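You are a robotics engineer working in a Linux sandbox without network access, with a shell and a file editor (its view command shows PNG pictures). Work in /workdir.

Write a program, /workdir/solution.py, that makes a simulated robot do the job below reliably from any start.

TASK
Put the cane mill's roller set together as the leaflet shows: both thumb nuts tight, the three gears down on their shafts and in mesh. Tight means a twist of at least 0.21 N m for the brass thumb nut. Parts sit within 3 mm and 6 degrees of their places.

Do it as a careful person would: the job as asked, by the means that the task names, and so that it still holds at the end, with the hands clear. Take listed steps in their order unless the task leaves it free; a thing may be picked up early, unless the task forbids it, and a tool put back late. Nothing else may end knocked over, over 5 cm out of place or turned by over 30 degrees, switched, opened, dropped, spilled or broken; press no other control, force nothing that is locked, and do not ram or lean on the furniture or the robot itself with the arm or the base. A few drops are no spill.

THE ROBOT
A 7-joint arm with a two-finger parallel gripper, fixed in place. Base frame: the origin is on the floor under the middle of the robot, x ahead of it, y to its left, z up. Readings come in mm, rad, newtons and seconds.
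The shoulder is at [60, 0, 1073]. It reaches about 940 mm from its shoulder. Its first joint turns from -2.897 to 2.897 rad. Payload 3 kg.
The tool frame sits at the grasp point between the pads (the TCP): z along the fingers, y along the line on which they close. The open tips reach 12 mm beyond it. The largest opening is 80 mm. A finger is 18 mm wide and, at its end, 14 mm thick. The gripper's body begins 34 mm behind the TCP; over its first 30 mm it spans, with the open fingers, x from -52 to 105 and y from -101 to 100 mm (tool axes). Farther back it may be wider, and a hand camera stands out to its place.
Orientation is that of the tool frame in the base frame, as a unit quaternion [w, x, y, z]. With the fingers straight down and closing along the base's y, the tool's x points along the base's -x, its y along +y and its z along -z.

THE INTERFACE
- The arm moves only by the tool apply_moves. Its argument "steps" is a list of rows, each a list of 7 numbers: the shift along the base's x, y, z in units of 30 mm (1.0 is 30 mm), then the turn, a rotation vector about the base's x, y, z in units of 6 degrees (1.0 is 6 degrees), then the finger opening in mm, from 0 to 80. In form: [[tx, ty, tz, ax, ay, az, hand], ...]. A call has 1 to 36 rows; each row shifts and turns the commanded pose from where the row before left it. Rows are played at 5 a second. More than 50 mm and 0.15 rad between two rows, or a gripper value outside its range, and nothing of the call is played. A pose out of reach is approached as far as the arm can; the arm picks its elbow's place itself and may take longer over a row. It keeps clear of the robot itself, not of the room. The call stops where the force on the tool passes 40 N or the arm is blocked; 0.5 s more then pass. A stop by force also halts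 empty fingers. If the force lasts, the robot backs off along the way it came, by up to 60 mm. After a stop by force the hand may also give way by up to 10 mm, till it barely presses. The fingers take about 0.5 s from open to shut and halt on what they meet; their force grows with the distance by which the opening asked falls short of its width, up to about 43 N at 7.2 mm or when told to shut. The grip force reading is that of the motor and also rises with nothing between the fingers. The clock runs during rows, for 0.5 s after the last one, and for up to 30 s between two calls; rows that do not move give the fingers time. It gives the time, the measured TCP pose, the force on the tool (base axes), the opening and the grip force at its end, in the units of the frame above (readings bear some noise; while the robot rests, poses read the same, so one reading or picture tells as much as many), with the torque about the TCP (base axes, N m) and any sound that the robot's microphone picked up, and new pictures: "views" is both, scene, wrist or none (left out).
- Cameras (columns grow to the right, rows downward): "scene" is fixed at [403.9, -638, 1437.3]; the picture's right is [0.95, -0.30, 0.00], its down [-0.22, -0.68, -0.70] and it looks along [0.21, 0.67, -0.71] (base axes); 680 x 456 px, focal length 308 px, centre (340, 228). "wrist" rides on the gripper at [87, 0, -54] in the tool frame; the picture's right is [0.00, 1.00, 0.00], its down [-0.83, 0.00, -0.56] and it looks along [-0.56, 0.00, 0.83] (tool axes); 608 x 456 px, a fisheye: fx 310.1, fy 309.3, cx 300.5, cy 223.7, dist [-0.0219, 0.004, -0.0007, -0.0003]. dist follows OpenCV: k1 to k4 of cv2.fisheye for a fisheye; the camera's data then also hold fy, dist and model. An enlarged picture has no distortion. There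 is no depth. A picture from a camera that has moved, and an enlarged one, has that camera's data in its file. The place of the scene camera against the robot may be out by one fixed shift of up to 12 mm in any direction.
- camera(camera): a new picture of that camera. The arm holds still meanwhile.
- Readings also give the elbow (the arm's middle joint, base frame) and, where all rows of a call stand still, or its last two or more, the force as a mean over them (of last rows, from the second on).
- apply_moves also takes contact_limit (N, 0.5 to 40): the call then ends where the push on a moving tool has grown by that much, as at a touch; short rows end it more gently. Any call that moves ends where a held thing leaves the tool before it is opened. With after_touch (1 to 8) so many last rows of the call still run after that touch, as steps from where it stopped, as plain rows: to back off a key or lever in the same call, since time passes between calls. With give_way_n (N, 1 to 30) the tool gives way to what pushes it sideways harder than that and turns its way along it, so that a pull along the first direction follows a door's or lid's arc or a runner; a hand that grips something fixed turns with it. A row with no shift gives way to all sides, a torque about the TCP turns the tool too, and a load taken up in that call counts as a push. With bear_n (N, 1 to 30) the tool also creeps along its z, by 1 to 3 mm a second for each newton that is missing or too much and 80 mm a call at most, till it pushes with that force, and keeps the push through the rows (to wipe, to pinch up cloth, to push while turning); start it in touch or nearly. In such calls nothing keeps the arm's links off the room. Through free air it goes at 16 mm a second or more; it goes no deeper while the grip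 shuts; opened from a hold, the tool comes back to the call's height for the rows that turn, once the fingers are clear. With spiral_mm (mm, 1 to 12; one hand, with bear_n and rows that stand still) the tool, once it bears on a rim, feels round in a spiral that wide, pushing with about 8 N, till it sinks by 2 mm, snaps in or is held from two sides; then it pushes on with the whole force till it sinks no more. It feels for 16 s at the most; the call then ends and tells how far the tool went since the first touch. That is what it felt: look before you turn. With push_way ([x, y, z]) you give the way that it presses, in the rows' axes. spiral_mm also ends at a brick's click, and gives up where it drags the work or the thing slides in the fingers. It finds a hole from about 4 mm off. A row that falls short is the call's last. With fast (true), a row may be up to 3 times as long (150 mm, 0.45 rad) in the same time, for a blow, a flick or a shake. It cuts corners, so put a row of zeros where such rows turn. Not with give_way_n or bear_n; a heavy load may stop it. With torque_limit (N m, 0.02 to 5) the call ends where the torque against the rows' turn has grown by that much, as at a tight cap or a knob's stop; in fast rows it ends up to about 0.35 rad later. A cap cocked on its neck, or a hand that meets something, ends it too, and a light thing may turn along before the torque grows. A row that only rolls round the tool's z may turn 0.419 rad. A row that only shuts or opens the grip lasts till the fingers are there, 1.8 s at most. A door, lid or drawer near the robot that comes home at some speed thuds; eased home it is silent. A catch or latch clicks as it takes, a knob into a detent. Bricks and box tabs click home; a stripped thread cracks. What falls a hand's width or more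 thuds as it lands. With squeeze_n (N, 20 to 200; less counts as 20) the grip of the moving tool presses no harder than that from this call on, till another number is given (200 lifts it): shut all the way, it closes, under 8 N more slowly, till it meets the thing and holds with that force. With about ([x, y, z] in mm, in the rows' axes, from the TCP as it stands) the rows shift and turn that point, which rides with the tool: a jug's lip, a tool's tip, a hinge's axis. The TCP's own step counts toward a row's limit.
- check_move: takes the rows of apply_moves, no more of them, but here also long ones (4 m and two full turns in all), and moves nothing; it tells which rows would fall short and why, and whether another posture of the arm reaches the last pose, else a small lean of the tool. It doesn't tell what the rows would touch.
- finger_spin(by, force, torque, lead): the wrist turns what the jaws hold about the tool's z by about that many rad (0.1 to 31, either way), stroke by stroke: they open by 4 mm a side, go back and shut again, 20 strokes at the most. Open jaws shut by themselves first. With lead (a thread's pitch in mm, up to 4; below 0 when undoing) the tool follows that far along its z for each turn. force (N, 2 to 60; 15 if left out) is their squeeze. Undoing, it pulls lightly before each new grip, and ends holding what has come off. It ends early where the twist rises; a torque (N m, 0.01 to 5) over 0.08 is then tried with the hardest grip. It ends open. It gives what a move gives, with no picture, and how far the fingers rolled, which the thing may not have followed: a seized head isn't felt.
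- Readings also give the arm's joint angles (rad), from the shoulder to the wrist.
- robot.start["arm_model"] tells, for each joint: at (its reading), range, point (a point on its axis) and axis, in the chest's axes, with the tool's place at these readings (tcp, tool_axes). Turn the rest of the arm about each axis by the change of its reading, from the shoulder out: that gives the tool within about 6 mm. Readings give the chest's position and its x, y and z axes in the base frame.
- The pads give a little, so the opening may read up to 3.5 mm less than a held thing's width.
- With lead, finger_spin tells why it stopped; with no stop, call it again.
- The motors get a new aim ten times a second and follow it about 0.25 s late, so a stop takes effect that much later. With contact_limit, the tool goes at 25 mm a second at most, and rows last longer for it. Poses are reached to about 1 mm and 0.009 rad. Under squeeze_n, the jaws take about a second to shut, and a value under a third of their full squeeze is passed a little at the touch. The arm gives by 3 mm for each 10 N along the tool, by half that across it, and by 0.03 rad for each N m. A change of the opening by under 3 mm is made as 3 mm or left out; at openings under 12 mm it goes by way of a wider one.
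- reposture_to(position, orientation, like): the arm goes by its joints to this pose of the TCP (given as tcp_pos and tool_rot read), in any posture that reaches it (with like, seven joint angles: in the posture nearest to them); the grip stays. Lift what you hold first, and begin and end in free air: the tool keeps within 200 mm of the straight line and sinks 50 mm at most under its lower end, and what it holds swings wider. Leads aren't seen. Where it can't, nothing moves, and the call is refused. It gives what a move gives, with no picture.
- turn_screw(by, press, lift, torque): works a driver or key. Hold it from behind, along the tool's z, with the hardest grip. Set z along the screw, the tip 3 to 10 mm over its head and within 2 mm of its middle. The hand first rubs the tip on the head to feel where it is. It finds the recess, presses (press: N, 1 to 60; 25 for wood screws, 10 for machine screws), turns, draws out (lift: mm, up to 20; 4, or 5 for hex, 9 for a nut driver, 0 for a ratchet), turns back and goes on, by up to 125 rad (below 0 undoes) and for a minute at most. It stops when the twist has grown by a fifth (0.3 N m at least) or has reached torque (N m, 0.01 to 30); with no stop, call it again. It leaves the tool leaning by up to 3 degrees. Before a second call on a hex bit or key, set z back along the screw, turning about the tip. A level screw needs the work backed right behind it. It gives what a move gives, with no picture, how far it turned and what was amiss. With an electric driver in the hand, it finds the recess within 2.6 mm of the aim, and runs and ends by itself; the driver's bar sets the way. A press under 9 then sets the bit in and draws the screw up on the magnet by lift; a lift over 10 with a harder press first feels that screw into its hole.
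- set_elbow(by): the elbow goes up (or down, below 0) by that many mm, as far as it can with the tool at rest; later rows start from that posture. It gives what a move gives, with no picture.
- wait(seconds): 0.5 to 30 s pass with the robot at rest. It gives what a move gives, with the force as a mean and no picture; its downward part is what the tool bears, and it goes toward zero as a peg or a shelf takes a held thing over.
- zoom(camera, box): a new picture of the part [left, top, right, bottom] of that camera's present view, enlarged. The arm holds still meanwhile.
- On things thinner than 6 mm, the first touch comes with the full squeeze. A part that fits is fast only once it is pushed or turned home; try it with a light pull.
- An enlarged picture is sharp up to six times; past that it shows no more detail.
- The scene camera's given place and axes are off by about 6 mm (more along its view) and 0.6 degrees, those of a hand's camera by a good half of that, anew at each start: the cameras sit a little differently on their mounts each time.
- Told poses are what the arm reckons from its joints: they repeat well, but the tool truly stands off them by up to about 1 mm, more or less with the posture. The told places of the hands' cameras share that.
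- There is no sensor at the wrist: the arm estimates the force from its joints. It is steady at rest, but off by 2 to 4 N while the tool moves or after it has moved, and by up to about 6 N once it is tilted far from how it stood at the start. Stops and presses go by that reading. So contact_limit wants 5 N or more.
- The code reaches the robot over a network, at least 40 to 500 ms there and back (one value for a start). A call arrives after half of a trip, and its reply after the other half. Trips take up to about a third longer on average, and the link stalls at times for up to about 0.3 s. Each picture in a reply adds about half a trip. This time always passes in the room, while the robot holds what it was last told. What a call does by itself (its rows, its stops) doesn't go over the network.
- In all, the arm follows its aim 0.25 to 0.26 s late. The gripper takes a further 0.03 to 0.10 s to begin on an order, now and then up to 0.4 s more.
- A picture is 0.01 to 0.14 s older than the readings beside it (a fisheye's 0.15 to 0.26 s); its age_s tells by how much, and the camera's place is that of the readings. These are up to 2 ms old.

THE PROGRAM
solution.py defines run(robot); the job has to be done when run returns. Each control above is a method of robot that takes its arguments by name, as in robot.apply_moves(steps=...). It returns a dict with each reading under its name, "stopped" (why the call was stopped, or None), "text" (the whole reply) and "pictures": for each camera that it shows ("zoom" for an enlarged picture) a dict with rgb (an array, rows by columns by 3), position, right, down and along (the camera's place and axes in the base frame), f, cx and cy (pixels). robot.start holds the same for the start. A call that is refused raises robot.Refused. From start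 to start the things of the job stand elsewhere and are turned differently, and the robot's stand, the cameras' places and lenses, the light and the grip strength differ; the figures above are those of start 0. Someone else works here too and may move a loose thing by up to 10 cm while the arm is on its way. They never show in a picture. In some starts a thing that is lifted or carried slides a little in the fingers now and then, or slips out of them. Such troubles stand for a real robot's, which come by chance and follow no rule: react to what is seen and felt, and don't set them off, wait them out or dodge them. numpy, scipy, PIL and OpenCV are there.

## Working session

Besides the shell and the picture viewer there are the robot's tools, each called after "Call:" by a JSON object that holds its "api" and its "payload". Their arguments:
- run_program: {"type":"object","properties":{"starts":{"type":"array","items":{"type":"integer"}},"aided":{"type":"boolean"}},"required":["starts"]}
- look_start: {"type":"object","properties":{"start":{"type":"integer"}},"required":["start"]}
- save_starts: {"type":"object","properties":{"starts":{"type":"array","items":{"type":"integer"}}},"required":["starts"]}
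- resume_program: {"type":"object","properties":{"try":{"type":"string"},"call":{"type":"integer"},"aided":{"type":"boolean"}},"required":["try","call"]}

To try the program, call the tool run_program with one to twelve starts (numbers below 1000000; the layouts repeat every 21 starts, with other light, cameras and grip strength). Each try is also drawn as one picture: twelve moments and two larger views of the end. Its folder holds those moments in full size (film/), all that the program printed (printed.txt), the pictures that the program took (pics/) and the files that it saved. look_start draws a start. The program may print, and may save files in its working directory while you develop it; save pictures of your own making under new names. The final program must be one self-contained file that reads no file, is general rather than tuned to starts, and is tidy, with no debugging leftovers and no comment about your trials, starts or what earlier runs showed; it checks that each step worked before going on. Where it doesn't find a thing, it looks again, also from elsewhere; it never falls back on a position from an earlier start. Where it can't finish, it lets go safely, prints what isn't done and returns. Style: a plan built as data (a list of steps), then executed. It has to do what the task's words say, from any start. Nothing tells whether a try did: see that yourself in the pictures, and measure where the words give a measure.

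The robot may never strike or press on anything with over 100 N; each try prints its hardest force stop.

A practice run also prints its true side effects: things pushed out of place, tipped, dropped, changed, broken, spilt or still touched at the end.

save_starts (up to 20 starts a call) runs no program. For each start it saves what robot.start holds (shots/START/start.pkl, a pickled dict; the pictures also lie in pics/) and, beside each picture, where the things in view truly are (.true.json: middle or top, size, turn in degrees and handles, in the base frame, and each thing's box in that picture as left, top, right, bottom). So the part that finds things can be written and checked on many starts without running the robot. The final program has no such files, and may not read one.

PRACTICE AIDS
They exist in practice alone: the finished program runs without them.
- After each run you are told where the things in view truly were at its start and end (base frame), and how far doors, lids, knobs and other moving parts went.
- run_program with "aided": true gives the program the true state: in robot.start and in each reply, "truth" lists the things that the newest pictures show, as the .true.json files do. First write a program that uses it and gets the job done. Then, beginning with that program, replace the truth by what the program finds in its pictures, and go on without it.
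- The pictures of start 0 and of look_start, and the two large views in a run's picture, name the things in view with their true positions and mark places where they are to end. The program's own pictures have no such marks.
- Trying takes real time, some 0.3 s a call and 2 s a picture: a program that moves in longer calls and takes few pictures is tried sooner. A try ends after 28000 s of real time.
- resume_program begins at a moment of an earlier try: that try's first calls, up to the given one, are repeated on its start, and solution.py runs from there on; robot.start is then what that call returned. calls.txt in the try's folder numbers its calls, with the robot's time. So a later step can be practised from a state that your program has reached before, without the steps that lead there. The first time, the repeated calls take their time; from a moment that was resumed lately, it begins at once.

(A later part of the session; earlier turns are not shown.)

View /workdir/v/m.png

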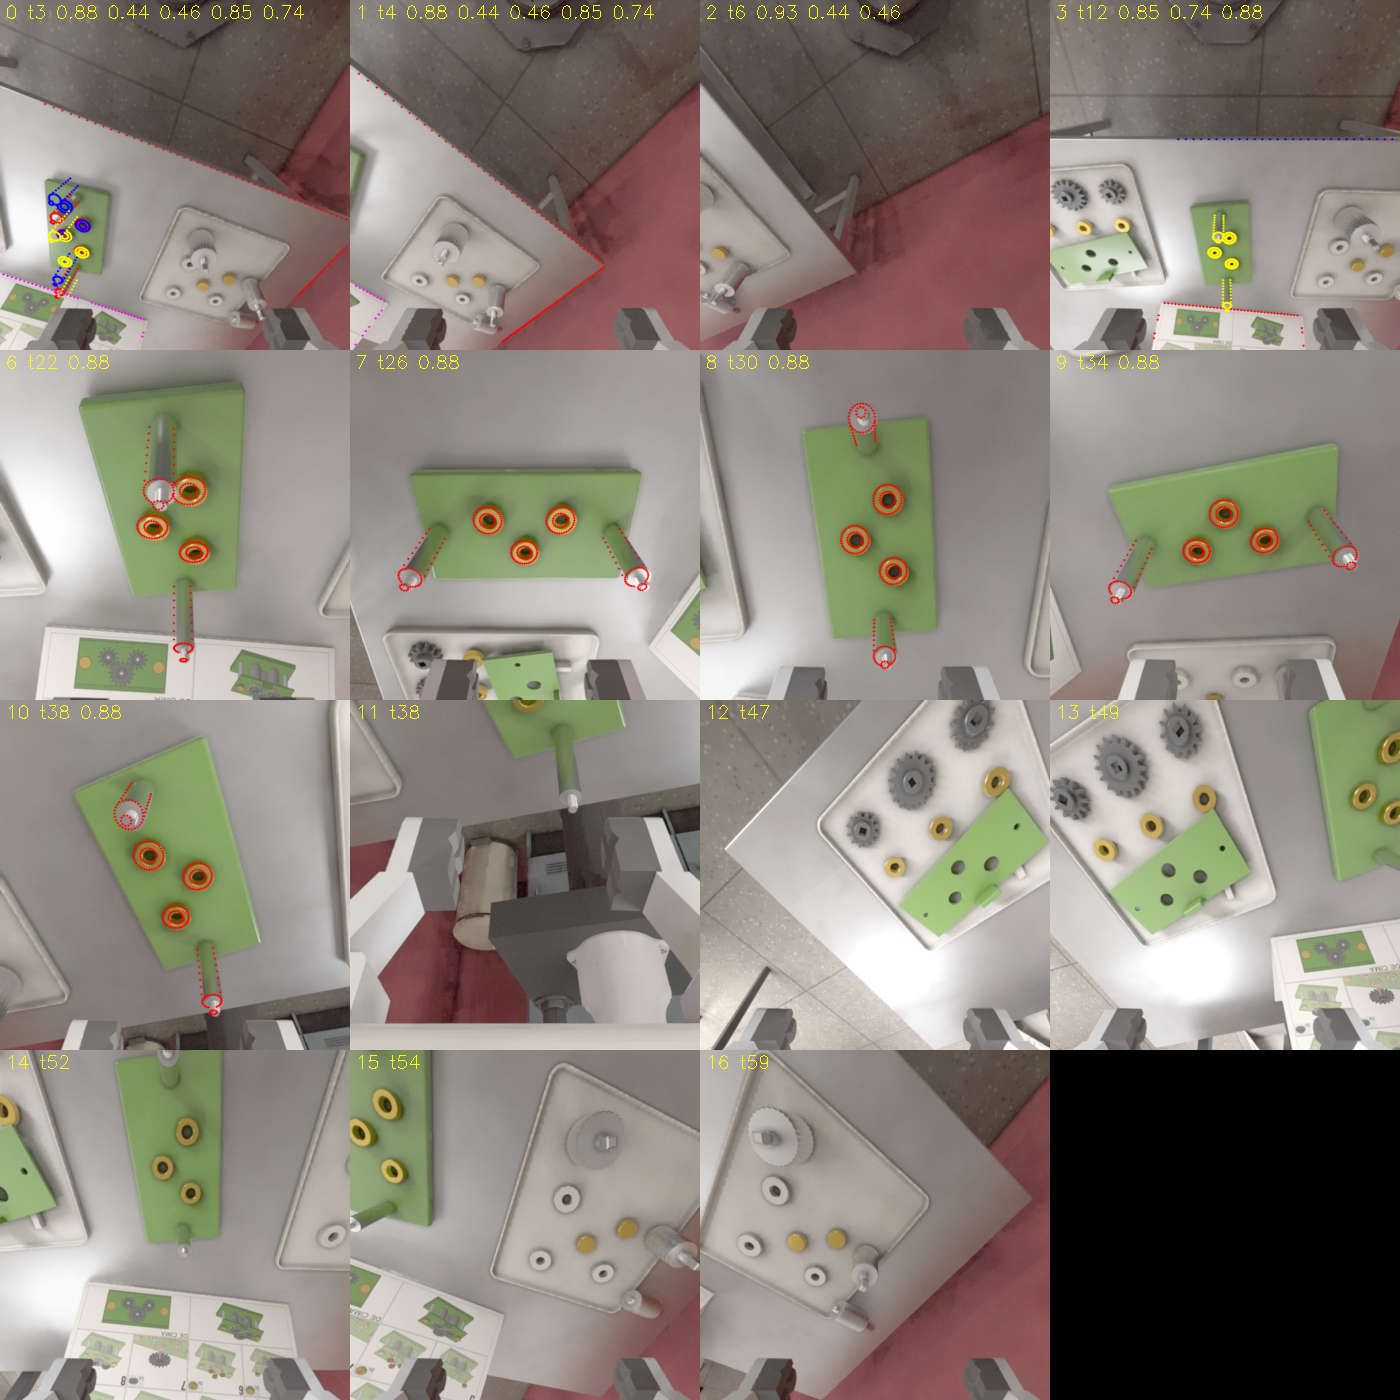

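```bash
cd /workdir; ls; cat build.sh; wc -l src/*
```

```text
base.py
build.sh
dev.py
e1.py
e2.py
e3.py
e4.py
e5.py
f12.pkl
g1.py
g2.py
g3.py
g4.py
g5.py
geo.py
m12.pkl
m12_6.pkl
m12_7.pkl
mont.py
pics
runs
shots
solution.py
src
start0
t1.py
t2.py
t3.py
t4.py
t5.py
t6.py
t7.py
t8.py
tab.py
v
vw.py
x1.py
x2.py
x3.py
x4.py
x5.py
x_dev.py
#!/bin/bash
cd /workdir; cat src/[1-8]*.py "$@" > solution.py; python3 -c "import ast;ast.parse(open('solution.py').read())" && wc -l solution.py
   95 src/10_head.py
  235 src/20_shapes.py
  228 src/30_vision.py
   60 src/40_find.py
  140 src/50_arm.py
  130 src/60_scene.py
  888 total
```

```bash
cd /workdir; cat src/10_head.py src/20_shapes.py
```

```text
"""Assembles the cane mill's roller set in the order of its leaflet.

Every part is found by matching its edges in the hand camera's pictures, taken,
measured again in the fingers, and felt into its place.  Units: mm, rad, N.
"""
import functools
import itertools
from collections import namedtuple

import cv2
import numpy as np
from scipy.spatial.transform import Rotation

DEG = np.pi / 180
EX, EY, UP = np.eye(3)


class Trouble(Exception):
    """A step did not work out."""


# ---------------------------------------------------------------- poses

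def turn(vector):
    return cv2.Rodrigues(np.asarray(vector, float))[0]


def turn_of(axes):
    return Rotation.from_matrix(axes).as_rotvec()


def pose(place=(0, 0, 0), axes=np.eye(3)):
    result = np.eye(4)
    result[:3, :3], result[:3, 3] = axes, place
    return result


def spun(angle, axis=UP):
    return pose(axes=turn(np.multiply(axis, angle)))


def flat(x, y, z, yaw=0.0):
    return pose((x, y, z), turn((0, 0, yaw)))


def shifted(start, by):
    return pose(start[:3, 3] + by, start[:3, :3])


def inverse(forward):
    return pose(-forward[:3, :3].T @ forward[:3, 3], forward[:3, :3].T)


def carry(where, points):
    return np.asarray(points, float) @ where[:3, :3].T + where[:3, 3]


def unit(vector):
    return vector / np.maximum(np.linalg.norm(vector, axis=-1, keepdims=True), 1e-9)


def heading(vector):
    return float(np.arctan2(vector[1], vector[0]))


def level(angle):
    return np.array([np.cos(angle), np.sin(angle), 0.0])


def wrap(angle, period=2 * np.pi):
    return (angle + period / 2) % period - period / 2


def tilt(where):
    return float(np.arccos(np.clip(where[2, 2], -1, 1)))


def apart(one, other):
    """Level distance between two poses."""
    return float(np.linalg.norm(one[:2, 3] - other[:2, 3]))


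def swing(source, target):
    """The shortest rotation that takes one direction to another."""
    normal = np.cross(source, target)
    return turn(unit(normal) * np.arctan2(np.linalg.norm(normal), source @ target))


def span(half, step):
    count = int(round(half / step))
    return np.arange(-count, count + 1) * step


def square_grid(half, step):
    return np.array([(x, y, 0.0) for x in span(half, step) for y in span(half, step)])


# ---------------------------------------------------------------- the parts' shapes

class Shape:
    """The edges and solids of a thing, in its own axes."""

    def __init__(self, name, period=None):
        self.name, self.period = name, period
        self.points = np.zeros((0, 3))
        self.tangents = np.zeros((0, 3))
        self.tubes, self.outlined, self.boxes, self.patches = [], [], [], []

    def add(self, points, tangents):
        self.points = np.vstack([self.points, points])
        self.tangents = np.vstack([self.tangents, unit(np.asarray(tangents, float))])
        return self

    def ring(self, radius, z, count, at=(0, 0)):
        angle = np.arange(count) * 2 * np.pi / count
        cos, sin = np.cos(angle), np.sin(angle)
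        return self.add(np.c_[at[0] + radius * cos, at[1] + radius * sin, np.full(count, z)],
                        np.c_[-sin, cos, np.zeros(count)])

    def line(self, start, end, count):
        start, end = np.array(start, float), np.array(end, float)
        share = (np.arange(count) + 1) / (count + 1)
        return self.add(start + np.outer(share, end - start), np.tile(end - start, (count, 1)))

    def rectangle(self, half_x, half_y, z, counts, at=(0, 0)):
        x, y = at
        for side in (-1, 1):
            self.line((x - half_x, y + side * half_y, z), (x + half_x, y + side * half_y, z), counts[0])
            self.line((x + side * half_x, y - half_y, z), (x + side * half_x, y + half_y, z), counts[1])
        return self

    def tube(self, radius, low, high, outline=0, at=(0, 0)):
        self.tubes.append((np.array(at, float), radius, low, high))
        if outline:
            self.outlined.append((np.array(at, float), radius, np.linspace(low, high, outline + 2)[1:-1]))
        return self

    def box(self, low, high):
        self.boxes.append((np.array(low, float), np.array(high, float)))
        return self

    def patch(self, colour, xs, ys, zs):
        self.patches.append((colour, np.array(list(itertools.product(xs, ys, zs)), float)))
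        return self

    def round_patch(self, colour, radius, z, middles=((0, 0),)):
        points = [(*at, z) + radius * level(angle) for at in middles for angle in np.arange(8) * np.pi / 4]
        self.patches.append((colour, np.array(points)))
        return self

    def hides(self, points, eye, slack=-0.45):
        """Which points the solids hide from the eye, both in the shape's axes."""
        ray = eye - points
        ray = np.where(np.abs(ray) < 1e-6, 1e-6, ray)
        hidden = np.zeros(len(points), bool)
        for low, high in self.boxes:
            a, b = (low - slack - points) / ray, (high + slack - points) / ray
            hidden |= np.maximum(np.minimum(a, b).max(1), 0) < np.minimum(np.maximum(a, b).min(1), 1)
        square = (ray[:, :2] ** 2).sum(1)
        for at, radius, low, high in self.tubes:
            offset = points[:, :2] - at
            middle = -(offset * ray[:, :2]).sum(1) / square
            half = np.sqrt(np.maximum(middle ** 2 - ((offset ** 2).sum(1) - (radius + slack) ** 2) / square, 0))
            a, b = (low - slack - points[:, 2]) / ray[:, 2], (high + slack - points[:, 2]) / ray[:, 2]
            enter = np.maximum(np.maximum(middle - half, np.minimum(a, b)), 0)
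            hidden |= enter < np.minimum(np.minimum(middle + half, np.maximum(a, b)), 1)
        return hidden

    def gap(self, points):
        """Distance of points, in the shape's axes, from its solids."""
        gaps = [np.linalg.norm(np.maximum(np.maximum(low - points, points - high), 0), axis=1)
                for low, high in self.boxes]
        for at, radius, low, high in self.tubes:
            across = np.linalg.norm(points[:, :2] - at, axis=1) - radius
            along = np.maximum(low - points[:, 2], points[:, 2] - high)
            gaps.append(np.hypot(np.maximum(across, 0), np.maximum(along, 0)))
        return np.min(gaps, axis=0)

    def size(self):
        return float(np.linalg.norm(self.skin(20), axis=1).max())

    def skin(self, spacing):
        """Points all over the solids."""
        def steps(low, high):
            return np.linspace(low, high, int(np.ceil((high - low) / spacing)) + 1)
        clouds = []
        for low, high in self.boxes:
            grid = np.array(list(itertools.product(*map(steps, low, high))))
            clouds.append(grid[((grid == low) | (grid == high)).any(1)])
        for at, radius, low, high in self.tubes:
            rim = [radius * level(arc / radius) for arc in steps(0, 2 * np.pi * radius)]
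            clouds += [np.add(rim, (*at, z)) for z in steps(low, high)]
        return np.vstack(clouds)

    def edges(self, where, eye):
        """The edge points and their directions that show from the eye, in the base frame."""
        eye = carry(inverse(where), eye)
        points, tangents = [self.points], [self.tangents]
        for at, radius, heights in self.outlined:
            toward = eye[:2] - at
            if np.linalg.norm(toward) > 1.3 * radius:
                spread = np.arccos(radius / np.linalg.norm(toward))
                for side in (-spread, spread):
                    rim = at + radius * level(heading(toward) + side)[:2]
                    points.append(np.c_[np.tile(rim, (len(heights), 1)), heights])
                    tangents.append(np.tile(UP, (len(heights), 1)))
        points, tangents = np.vstack(points), np.vstack(tangents)
        shown = ~self.hides(points, eye)
        return carry(where, points[shown]), tangents[shown] @ where[:3, :3].T


# The frame's axes: x through its posts, z = 0 on the table.
POSTS = ((90, 0), (-90, 0))
SHAFTS = ((0, 20), (36, -16), (-36, -16))
BASE_TOP, BEARING_TOP, POST_TOP, STUD_TOP = 20.0, 33.0, 108.2, 121.2
ROLLER_FOOT = 22.3
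JOURNAL, BARREL_TOP, ROUND_TOP, ROLLER_LENGTH = 12.0, 81.0, 101.0, 119.0
PLATE_THICK, TAB_Y, TAB_TOP = 6.0, -49.0, 30.0
BUSH_BODY, BUSH_HEIGHT = 6.0, 14.0
NUT_HEIGHT = 17.5
GEAR_THICK, GEAR_HEIGHT = 12.0, 22.0


def frame_shape():
    shape = Shape('frame', 2 * np.pi).box((-110, -60, 0), (110, 62, BASE_TOP))
    for at in SHAFTS:
        shape.ring(13.9, BEARING_TOP - 0.2, 36, at).ring(7.45, BEARING_TOP, 20, at)
        shape.tube(14, BASE_TOP, BEARING_TOP - 0.2, at=at)
    for at in POSTS:
        shape.ring(9, POST_TOP, 28, at).tube(9, BASE_TOP, POST_TOP, 8, at)
        shape.ring(3.1, STUD_TOP, 10, at).tube(3.8, POST_TOP, STUD_TOP - 0.8, at=at)
    return shape.patch('green', span(102, 34), (-52, 54), [BASE_TOP]).round_patch('brass', 11, BEARING_TOP, SHAFTS)


def roller_shape(name, radius, rim):
    shape = Shape(name, np.pi / 2)
    shape.radius = radius
    shape.tube(radius - 0.4, JOURNAL, BARREL_TOP, 16).ring(rim, BARREL_TOP, 48).ring(rim, JOURNAL, 32)
    shape.tube(7, 0, JOURNAL, 3).ring(6.7, 0, 12)
    shape.tube(7, BARREL_TOP, ROUND_TOP, 6).ring(7, ROUND_TOP, 12)
    shape.box((-5, -5, ROUND_TOP), (5, 5, ROLLER_LENGTH - 1.5))
    shape.rectangle(3.45, 3.45, ROLLER_LENGTH, (3, 3)).rectangle(5, 5, ROLLER_LENGTH - 1.5, (4, 4))
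    for x, y in itertools.product((-5, 5), repeat=2):
        shape.line((x, y, ROUND_TOP), (x, y, ROLLER_LENGTH - 1.5), 5)
    return shape


def plate_shape():
    shape = Shape('bearing plate', 2 * np.pi)
    shape.box((-108, -54, 0), (108, 50, PLATE_THICK)).box((-18, -54, PLATE_THICK), (18, -44, TAB_TOP))
    shape.rectangle(108, 52, PLATE_THICK, (26, 13), (0, -2)).rectangle(18, 5, TAB_TOP - 0.4, (6, 2), (0, TAB_Y))
    for at in SHAFTS:
        shape.ring(11.9, PLATE_THICK, 28, at)
    for at in POSTS:
        shape.ring(4.6, PLATE_THICK, 18, at)
    return shape.patch('green', span(100, 25), (-38, 42), [PLATE_THICK])


def bush_shape():
    shape = Shape('bush').tube(11.5, 0, BUSH_BODY, 2).tube(16, BUSH_BODY, BUSH_HEIGHT - 0.4, 4)
    shape.round_patch('brass', 11, BUSH_HEIGHT / 2)
    return shape.ring(15.7, BUSH_HEIGHT - 0.1, 44).ring(7.8, BUSH_HEIGHT, 28).ring(15.8, BUSH_BODY + 0.1, 36)


def nut_shape():
    shape = Shape('thumb nut').tube(10, 0, 5).tube(14.8, 5, NUT_HEIGHT - 0.5, 5)
    shape.round_patch('brass', 9, NUT_HEIGHT / 2)
    return shape.ring(14.0, NUT_HEIGHT, 56).ring(14.6, 5.2, 24)


def gear_shape(name, teeth, root, tip):
    shape = Shape(name, np.pi / 2)
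    shape.teeth, shape.radius = teeth, tip
    shape.tube(root, 0, GEAR_THICK).tube(12, GEAR_THICK, GEAR_HEIGHT - 0.6).ring(11.5, GEAR_HEIGHT, 24)
    shape.rectangle(5.43, 5.43, GEAR_HEIGHT, (6, 6))
    top = GEAR_THICK * UP
    for angle in np.arange(teeth) * 2 * np.pi / teeth:
        out, side, between = level(angle), level(angle + np.pi / 2), angle + np.pi / teeth
        shape.add([tip * out + top, root * level(between) + top], [side, level(between + np.pi / 2)])
        for flank in (-side, side):
            shape.add([(root + 2.5) * out + 2.45 * flank + top, (tip - 1.5) * out + 1.55 * flank + top],
                      [out, out - 0.4 * flank])
    return shape


def leaflet_shape():
    """The leaflet in the axes of its lower edge, with y leading behind it."""
    shape = Shape('leaflet', 2 * np.pi).line((-210, 0, 1), (210, 0, 1), 40)
    for x in (-210, 210):
        shape.line((x, 0, 1), (x, 134, 265), 24)
    for low in range(0, 265, 14):
        shape.box((-210, low * 134 / 265 + 1, low), (210, 195, low + 14))
    return shape


def corner_shape():
    """The table's front corner at the wall: x runs along the front edge to the right, y to the back."""
    shape = Shape('table corner', 2 * np.pi).line((0, 0, 0), (700, 0, 0), 50).line((0, 0, 0), (0, 450, 0), 60)
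    return shape.patch('red', [0], span(200, 50) + 150, (15, 40))


def finger_shape(opening):
    """Both fingers in the tool's axes, with the edges of their tips that face the camera."""
    shape = Shape('fingers')
    for side in (-1, 1):
        inner, seam, outer = side * (opening / 2 + np.array([0, 9.3, 14]))
        shape.line((9, inner, 9.3), (9, outer, 9.3), 14).line((9, seam, -6), (9, seam, 9), 8)
        for half, near, far, back, front in ((9, 0, 14, -7, 12), (10.5, 2, 19, -18, -7), (10.5, 7, 27, -36, -18)):
            near, far = sorted((side * (opening / 2 + near), side * (opening / 2 + far)))
            shape.box((-half, near, back), (half, far, front))
    return shape


FRAME, PLATE, BUSH, NUT = frame_shape(), plate_shape(), bush_shape(), nut_shape()
LEAFLET, CORNER = leaflet_shape(), corner_shape()
LARGE_ROLLER = roller_shape('large roller', 27.0, 26.2)
SMALL_ROLLER = roller_shape('small roller', 21.0, 20.3)
LARGE_GEAR = gear_shape('large gear', 16, 24.5, 32.3)
SMALL_GEAR = gear_shape('small gear', 12, 17.2, 25.0)
ROLLERS, GEARS = (LARGE_ROLLER, SMALL_ROLLER), (LARGE_GEAR, SMALL_GEAR)
PALM = Shape('palm').box((-21, -103, -105), (21, 103, -34))
HAND = Shape('hand').box((-23, -105, -105), (23, 105, -32)).box((-54, -19, -82), (-23, 19, -40))
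HAND.box((23, -18, -96), (108, 18, -33)).tube(90, -140, -102).tube(60, -260, -140)
HAND_SKIN = HAND.skin(8)


@functools.cache
def finger_skin(opening):
    return finger_shape(opening).skin(4)
```

```bash
cd /workdir; cat src/30_vision.py src/40_find.py
```

```text
# ---------------------------------------------------------------- pictures and edge matching

HAND_CAMERA = pose((87, 0, -54), np.array([[0, 1, 0], [-0.8269, 0, -0.5623], [-0.5623, 0, 0.8269]]).T)


class View:
    """An enlarged picture of the hand camera.  `mount` holds how that sits off its told place."""

    def __init__(self, picture, mount, tool, opening):
        self.rgb = np.ascontiguousarray(picture['rgb'])
        self.height, self.width = self.rgb.shape[:2]
        self.focal, self.centre = float(picture['f']), np.array([picture['cx'], picture['cy']]) - 0.5
        self.mount, self.tool, self.fingers = mount, tool, finger_shape(opening)
        self.hand = [(self.fingers, tool), (PALM, tool)]
        self.fields, self.smooth, self.placed = {}, None, (None, None)

    @property
    def camera(self):
        if self.placed[0] != tuple(self.mount):
            self.placed = tuple(self.mount), self.tool @ HAND_CAMERA @ pose(self.mount[:3], turn(self.mount[3:]))
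        return self.placed[1]

    @property
    def eye(self):
        return self.camera[:3, 3]

    def project(self, points):
        local = (points - self.eye) @ self.camera[:3, :3]
        return local[..., :2] / np.maximum(local[..., 2:], 1e-3) * self.focal + self.centre

    def spread(self, points, shifts):
        """Columns and rows of all points under all shifts."""
        lens = np.array([[self.focal, 0, 0], [0, self.focal, 0], [*self.centre, 1]])
        fixed, moved = ((part @ self.camera[:3, :3] @ lens).T.astype(np.float32) for part in (points - self.eye, shifts))
        column, row, depth = (fixed[k] + moved[k, :, None] for k in range(3))
        depth = np.maximum(depth, 1)
        return column / depth, row / depth

    def scale(self, point):
        """Pixels to the millimetre at a point."""
        return self.focal / max(np.linalg.norm(point - self.eye), 1.0)

    def shows(self, points, blockers=(), border=4):
        """Which points lie in the picture, clear of the hand and of the (shape, pose) blockers."""
        pixels = self.project(points)
        shown = (pixels > border).all(1) & (pixels < (self.width - border, self.height - border)).all(1)
        for shape, where in [*blockers, *self.hand]:
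            back = inverse(where)
            shown &= ~shape.hides(carry(back, points), carry(back, self.eye), 1.0)
        return shown

    def tones(self):
        if self.smooth is None:
            self.smooth = cv2.GaussianBlur(np.sqrt(self.rgb.astype(np.float32) / 255), (0, 0), 0.9)
        return self.smooth

    def paint(self, colour):
        """A map of where the picture is green, brass or red."""
        if colour not in self.fields:
            tones = np.log(cv2.GaussianBlur(self.tones(), (0, 0), 1.0) + 0.02)
            red, green, blue = cv2.split(tones)
            mask = {'green': (green - red > 0.05) & (green - blue > 0.10),
                    'brass': (green - blue > 0.22) & (red - green > -0.03),
                    'red': (red - green > 0.33) & (green - blue < 0.1)}[colour]
            self.fields[colour] = mask.astype(np.float32)
        return self.fields[colour]

    def field(self, blur):
        """Direction of the edges as (cos, sin) of twice their normal's angle, faded where they are faint."""
        blur = float(np.clip(2 ** (round(2 * np.log2(max(blur, 0.1))) / 2), 0.7, 11.3))
        if blur not in self.fields:
            tones = cv2.GaussianBlur(self.tones(), (0, 0), 0.4 * blur)
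            across, down = (cv2.Sobel(tones, cv2.CV_32F, *way) / 8 for way in ((1, 0), (0, 1)))
            tensor = np.dstack([(across * across).sum(2), (down * down).sum(2), (across * down).sum(2)])
            xx, yy, xy = cv2.split(cv2.GaussianBlur(tensor, (0, 0), 0.7 * blur))
            total = xx + yy + cv2.GaussianBlur(xx + yy, (0, 0), 4 * blur) * 0.25 + (0.008 / np.sqrt(blur)) ** 2
            self.fields[blur] = np.dstack([(xx - yy) / total, 2 * xy / total])
        return self.fields[blur]

    def normals(self, points, tangents):
        pixels = self.project(points)
        along = unit(self.project(points + 0.1 * tangents) - pixels)
        return pixels, np.stack([-along[..., 1], along[..., 0]], -1)

    def edge_offsets(self, pixels, normals, reach):
        """How far along each normal the best edge of that direction lies, and whether there is one."""
        steps = span(reach + 1.5, 0.5)
        line = pixels[:, None] + normals[:, None] * steps[None, :, None]
        aside = normals[:, None, ::-1] * (1, -1)
        left, right = (sample(self.tones(), line + side * aside) for side in (-1, 1))
        profile = (left + right) / 2
        rise = np.linalg.norm(profile[:, 2:] - profile[:, :-2], axis=2)
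        skew = np.linalg.norm(right - left, axis=2)[:, 1:-1] / 2
        steps = steps[1:-1]
        peak = (rise[:, 1:-1] >= rise[:, :-2]) & (rise[:, 1:-1] > rise[:, 2:]) & (rise > 1.8 * skew)[:, 1:-1]
        merit = np.sqrt(rise[:, 1:-1]) * np.exp(-0.5 * (steps[1:-1] / reach) ** 2) * peak
        row, best = np.arange(len(pixels)), merit.argmax(1) + 1
        before, top, after = (rise[row, best + k] for k in (-1, 0, 1))
        exact = steps[best] + 0.25 * (before - after) / np.minimum(before - 2 * top + after, -1e-6)
        return exact, peak[row, best - 1] & (top > 0.007)


def sample(image, pixels):
    pixels = np.clip(pixels, -1e4, 1e4).astype(np.float32)
    return cv2.remap(image, pixels[..., 0], pixels[..., 1], cv2.INTER_LINEAR)


def painted(views, points, colour, shifts=np.zeros((1, 3)), blockers=()):
    """Under each shift, the share of the points in view that have the colour."""
    hits, count = np.zeros(len(shifts)), 0
    for view in views:
        shown = points[view.shows(points, blockers)]
        if len(shown):
            hits += cv2.remap(view.paint(colour), *view.spread(shown, shifts), cv2.INTER_LINEAR).sum(1)
            count += len(shown)
    return hits / max(count, 1)


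def scan(shape, views, starts, shifts, step, blockers=()):
    """Scores of all start poses (rows) under all shifts (columns) by how well edge directions agree."""
    scores = np.zeros((len(starts), len(shifts)))
    for row, start in enumerate(starts):
        count = 0
        for view in views:
            points, tangents = (part[::1 + (step > 3)] for part in shape.edges(start, view.eye))
            shown = view.shows(points, blockers)
            if shown.sum() < 8:
                continue
            _, normals = view.normals(points[shown], tangents[shown])
            field = view.field(0.6 * step * view.scale(start[:3, 3]))
            found = cv2.remap(field, *view.spread(points[shown], shifts), cv2.INTER_LINEAR)
            scores[row] += found[..., 0] @ (normals[:, 0] ** 2 - normals[:, 1] ** 2)
            scores[row] += found[..., 1] @ (2 * normals[:, 0] * normals[:, 1])
            count += shown.sum() + 0.2 * (~shown).sum()
        scores[row] /= max(count, 1)
        for colour, points in shape.patches if step > 3 else ():
            scores[row] -= 0.5 * (1 - painted(views, carry(start, points), colour, shifts, blockers))
    return scores


def best_of(shape, views, starts, shifts, step, blockers=()):
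    scores = scan(shape, views, starts, shifts, step, blockers)
    row, column = np.unravel_index(scores.argmax(), scores.shape)
    return shifted(starts[row], shifts[column]), scores[row, column]


Match = namedtuple('Match', 'pose share count')
FREE = (20, 20, 20, 0.5, 0.5, 0.5)
ANY_LEVEL = (20, 20, 20, 0.002, 0.002, 0.5)
ON_LEVEL = (20, 20, 1.0, 0.002, 0.002, 0.5)


def edge_equations(shape, where, view, reach, blockers):
    """For each edge point in view: its place, the direction in which it is measured, and its miss in mm."""
    points, tangents = shape.edges(where, view.eye)
    shown = view.shows(points, blockers)
    points, tangents = points[shown], tangents[shown]
    if len(points) < 4:
        return None
    pixels, normals = view.normals(points, tangents)
    offsets, found = view.edge_offsets(pixels, normals, max(1.5, reach * view.scale(where[:3, 3])))
    slope = np.stack([((view.project(points + 0.1 * axis) - pixels) * normals).sum(1) for axis in np.eye(3)], 1) * 10
    size = np.linalg.norm(slope, axis=1)
    return points, slope / size[:, None], np.where(found, offsets / size, 1e3), 1 / np.median(size)


def fit(shape, start, views, freedom=ON_LEVEL, reach=2.0, blockers=(), axes=np.eye(3), of_fingers=None):
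    """Moves a pose till the shape's edges lie on those of the pictures.

    `freedom` tells how far it may be off along and about `axes`.  Given a view of
    the fingers, the camera's mount is adjusted as well.
    """
    where, moved = start.copy(), np.zeros(6)
    mount = of_fingers and of_fingers.mount
    stiffness = 1 / np.r_[freedom, (5, 5, 5, 0.007, 0.007, 0.007) if mount is not None else (1e-6,) * 6] ** 2
    share, count = 0.0, 0
    for window in [*np.geomspace(max(reach, 0.6), 0.6, 6), 0.6, 0.5]:
        normal, pull, hits, count = np.diag(stiffness), np.zeros(12), 0, 0
        pull[:6] -= stiffness[:6] * moved
        if mount is not None:
            pull[6:] -= stiffness[6:] * mount
        for view in [*views, of_fingers] if of_fingers else views:
            own = view is of_fingers
            equations = edge_equations(*((view.fingers, view.tool) if own else (shape, where)), view, window, blockers)
            if equations is None:
                continue
            points, slope, miss, pixel = equations
            camera = view.camera
            rows = np.hstack([slope @ axes, np.cross(points - where[:3, 3], slope) @ axes,
                              -slope @ camera[:3, :3], -np.cross(points - camera[:3, 3], slope) @ camera[:3, :3]])
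            if own:
                rows[:, :6] = 0
            blur = max(0.5 * window, 0.7 * pixel)
            weight = (miss < 999) / (1 + (miss / blur) ** 2) ** 2 / (0.15 if own else max(0.5, 1.5 * pixel)) ** 2
            normal += rows.T @ (rows * weight[:, None])
            pull += rows.T @ (weight * miss)
            hits += (np.abs(miss) < max(0.45, pixel)).sum()
            count += len(miss)
        change = np.linalg.solve(normal, pull)
        moved += change[:6]
        where = pose(where[:3, 3] + axes @ change[:3], turn(axes @ change[3:6]) @ where[:3, :3])
        if mount is not None:
            mount += change[6:]
        share = hits / max(count, 1)
    return Match(where, share, count)


def turns_of(shape, where, half, step):
    """The pose turned about its own axis, unless the shape is round."""
    if shape.period is None:
        return [where]
    return [where @ spun(angle) for angle in span(min(half, shape.period / 2), step)]


def locate(shape, guess, views, within=6.0, yaw=0.1, freedom=ON_LEVEL, blockers=(), heights=(0,)):
    """Searches round a guess and fits the best candidate."""
    size = np.linalg.norm(shape.points[:, :2], axis=1).max()
    step = max(1.0, within / 12)
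    while True:
        shifts = np.vstack([square_grid(within, step) + height * UP for height in heights])
        turning = min(1.3 * step / size, 6 * DEG)
        guess, _ = best_of(shape, views, turns_of(shape, guess, yaw, turning), shifts, step, blockers)
        if step == 1.0:
            return fit(shape, guess, views, freedom, 1.5, blockers)
        within, step, heights = 2 * step, max(1.0, step / 2.5), (0,)
        yaw = yaw if size < 40 else 2 * turning


# ---------------------------------------------------------------- finding things on the table

def spots_with(colour, views, spots, height):
    """The spots that have the colour at that height in at least half of the views which show them."""
    hits, count = np.zeros(len(spots)), np.zeros(len(spots))
    points = spots + height * UP
    for view in views:
        shown = np.flatnonzero(view.shows(points))
        column, row = view.project(points[shown]).astype(int).T
        hits[shown] += view.paint(colour)[row, column]
        count[shown] += 1
    return spots[(hits > 0) & (2 * hits >= count)]


def views_of(views, point, count=3):
    """The views that show a point best."""
    column = point + np.outer((0, 40), UP)
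    for border in (70, 30, 4):
        chosen = [view for view in views if view.shows(column, border=border).all()]
        if len(chosen) >= 2:
            break
    return sorted(chosen, key=lambda view: -view.scale(point))[:count]


def hunt(shape, rests, views, spots, step, count, blockers=()):
    """The likeliest poses of a shape that lies in one of the `rests` on one of the spots."""
    scores, choices = np.full(len(spots), -1.0), np.zeros(len(spots), int)
    _, tiles = np.unique(np.floor(spots[:, :2] / (24 * step)), axis=0, return_inverse=True)
    for tile in np.unique(tiles):
        inside = np.flatnonzero(tiles.ravel() == tile)
        middle = spots[inside].mean(0)
        seen = views_of(views, middle)
        if seen:
            table = scan(shape, seen, [shifted(rest, middle) for rest in rests], spots[inside] - middle, step, blockers)
            scores[inside], choices[inside] = table.max(0), table.argmax(0)
    found = []
    while len(found) < count and scores.size and scores.max() > 0:
        best = scores.argmax()
        found.append((shifted(rests[choices[best]], spots[best]), scores[best]))
        scores[np.linalg.norm(spots - spots[best], axis=1) < max(20, 4 * step)] = -1
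    return found


def all_round(count, start=np.eye(4), period=2 * np.pi):
    return [spun(angle) @ start for angle in np.arange(count) * period / count]


def spots_near(middle, reach, step):
    grid = square_grid(reach, step)
    return grid[np.linalg.norm(grid, axis=1) <= reach] + middle


def frame_in(views, spots):
    guesses = hunt(FRAME, all_round(72), views, spots_with('green', views, spots, BASE_TOP), 5, 3)
    matches = [locate(FRAME, guess @ turned, views, 25, 0.1, ANY_LEVEL, heights=(-12, 0, 12))
               for guess, _ in guesses for turned in (np.eye(4), spun(np.pi))]
    return max((match for match in matches if match.share > 0.62 and match.count > 150),
               key=lambda match: match.share, default=None)
```

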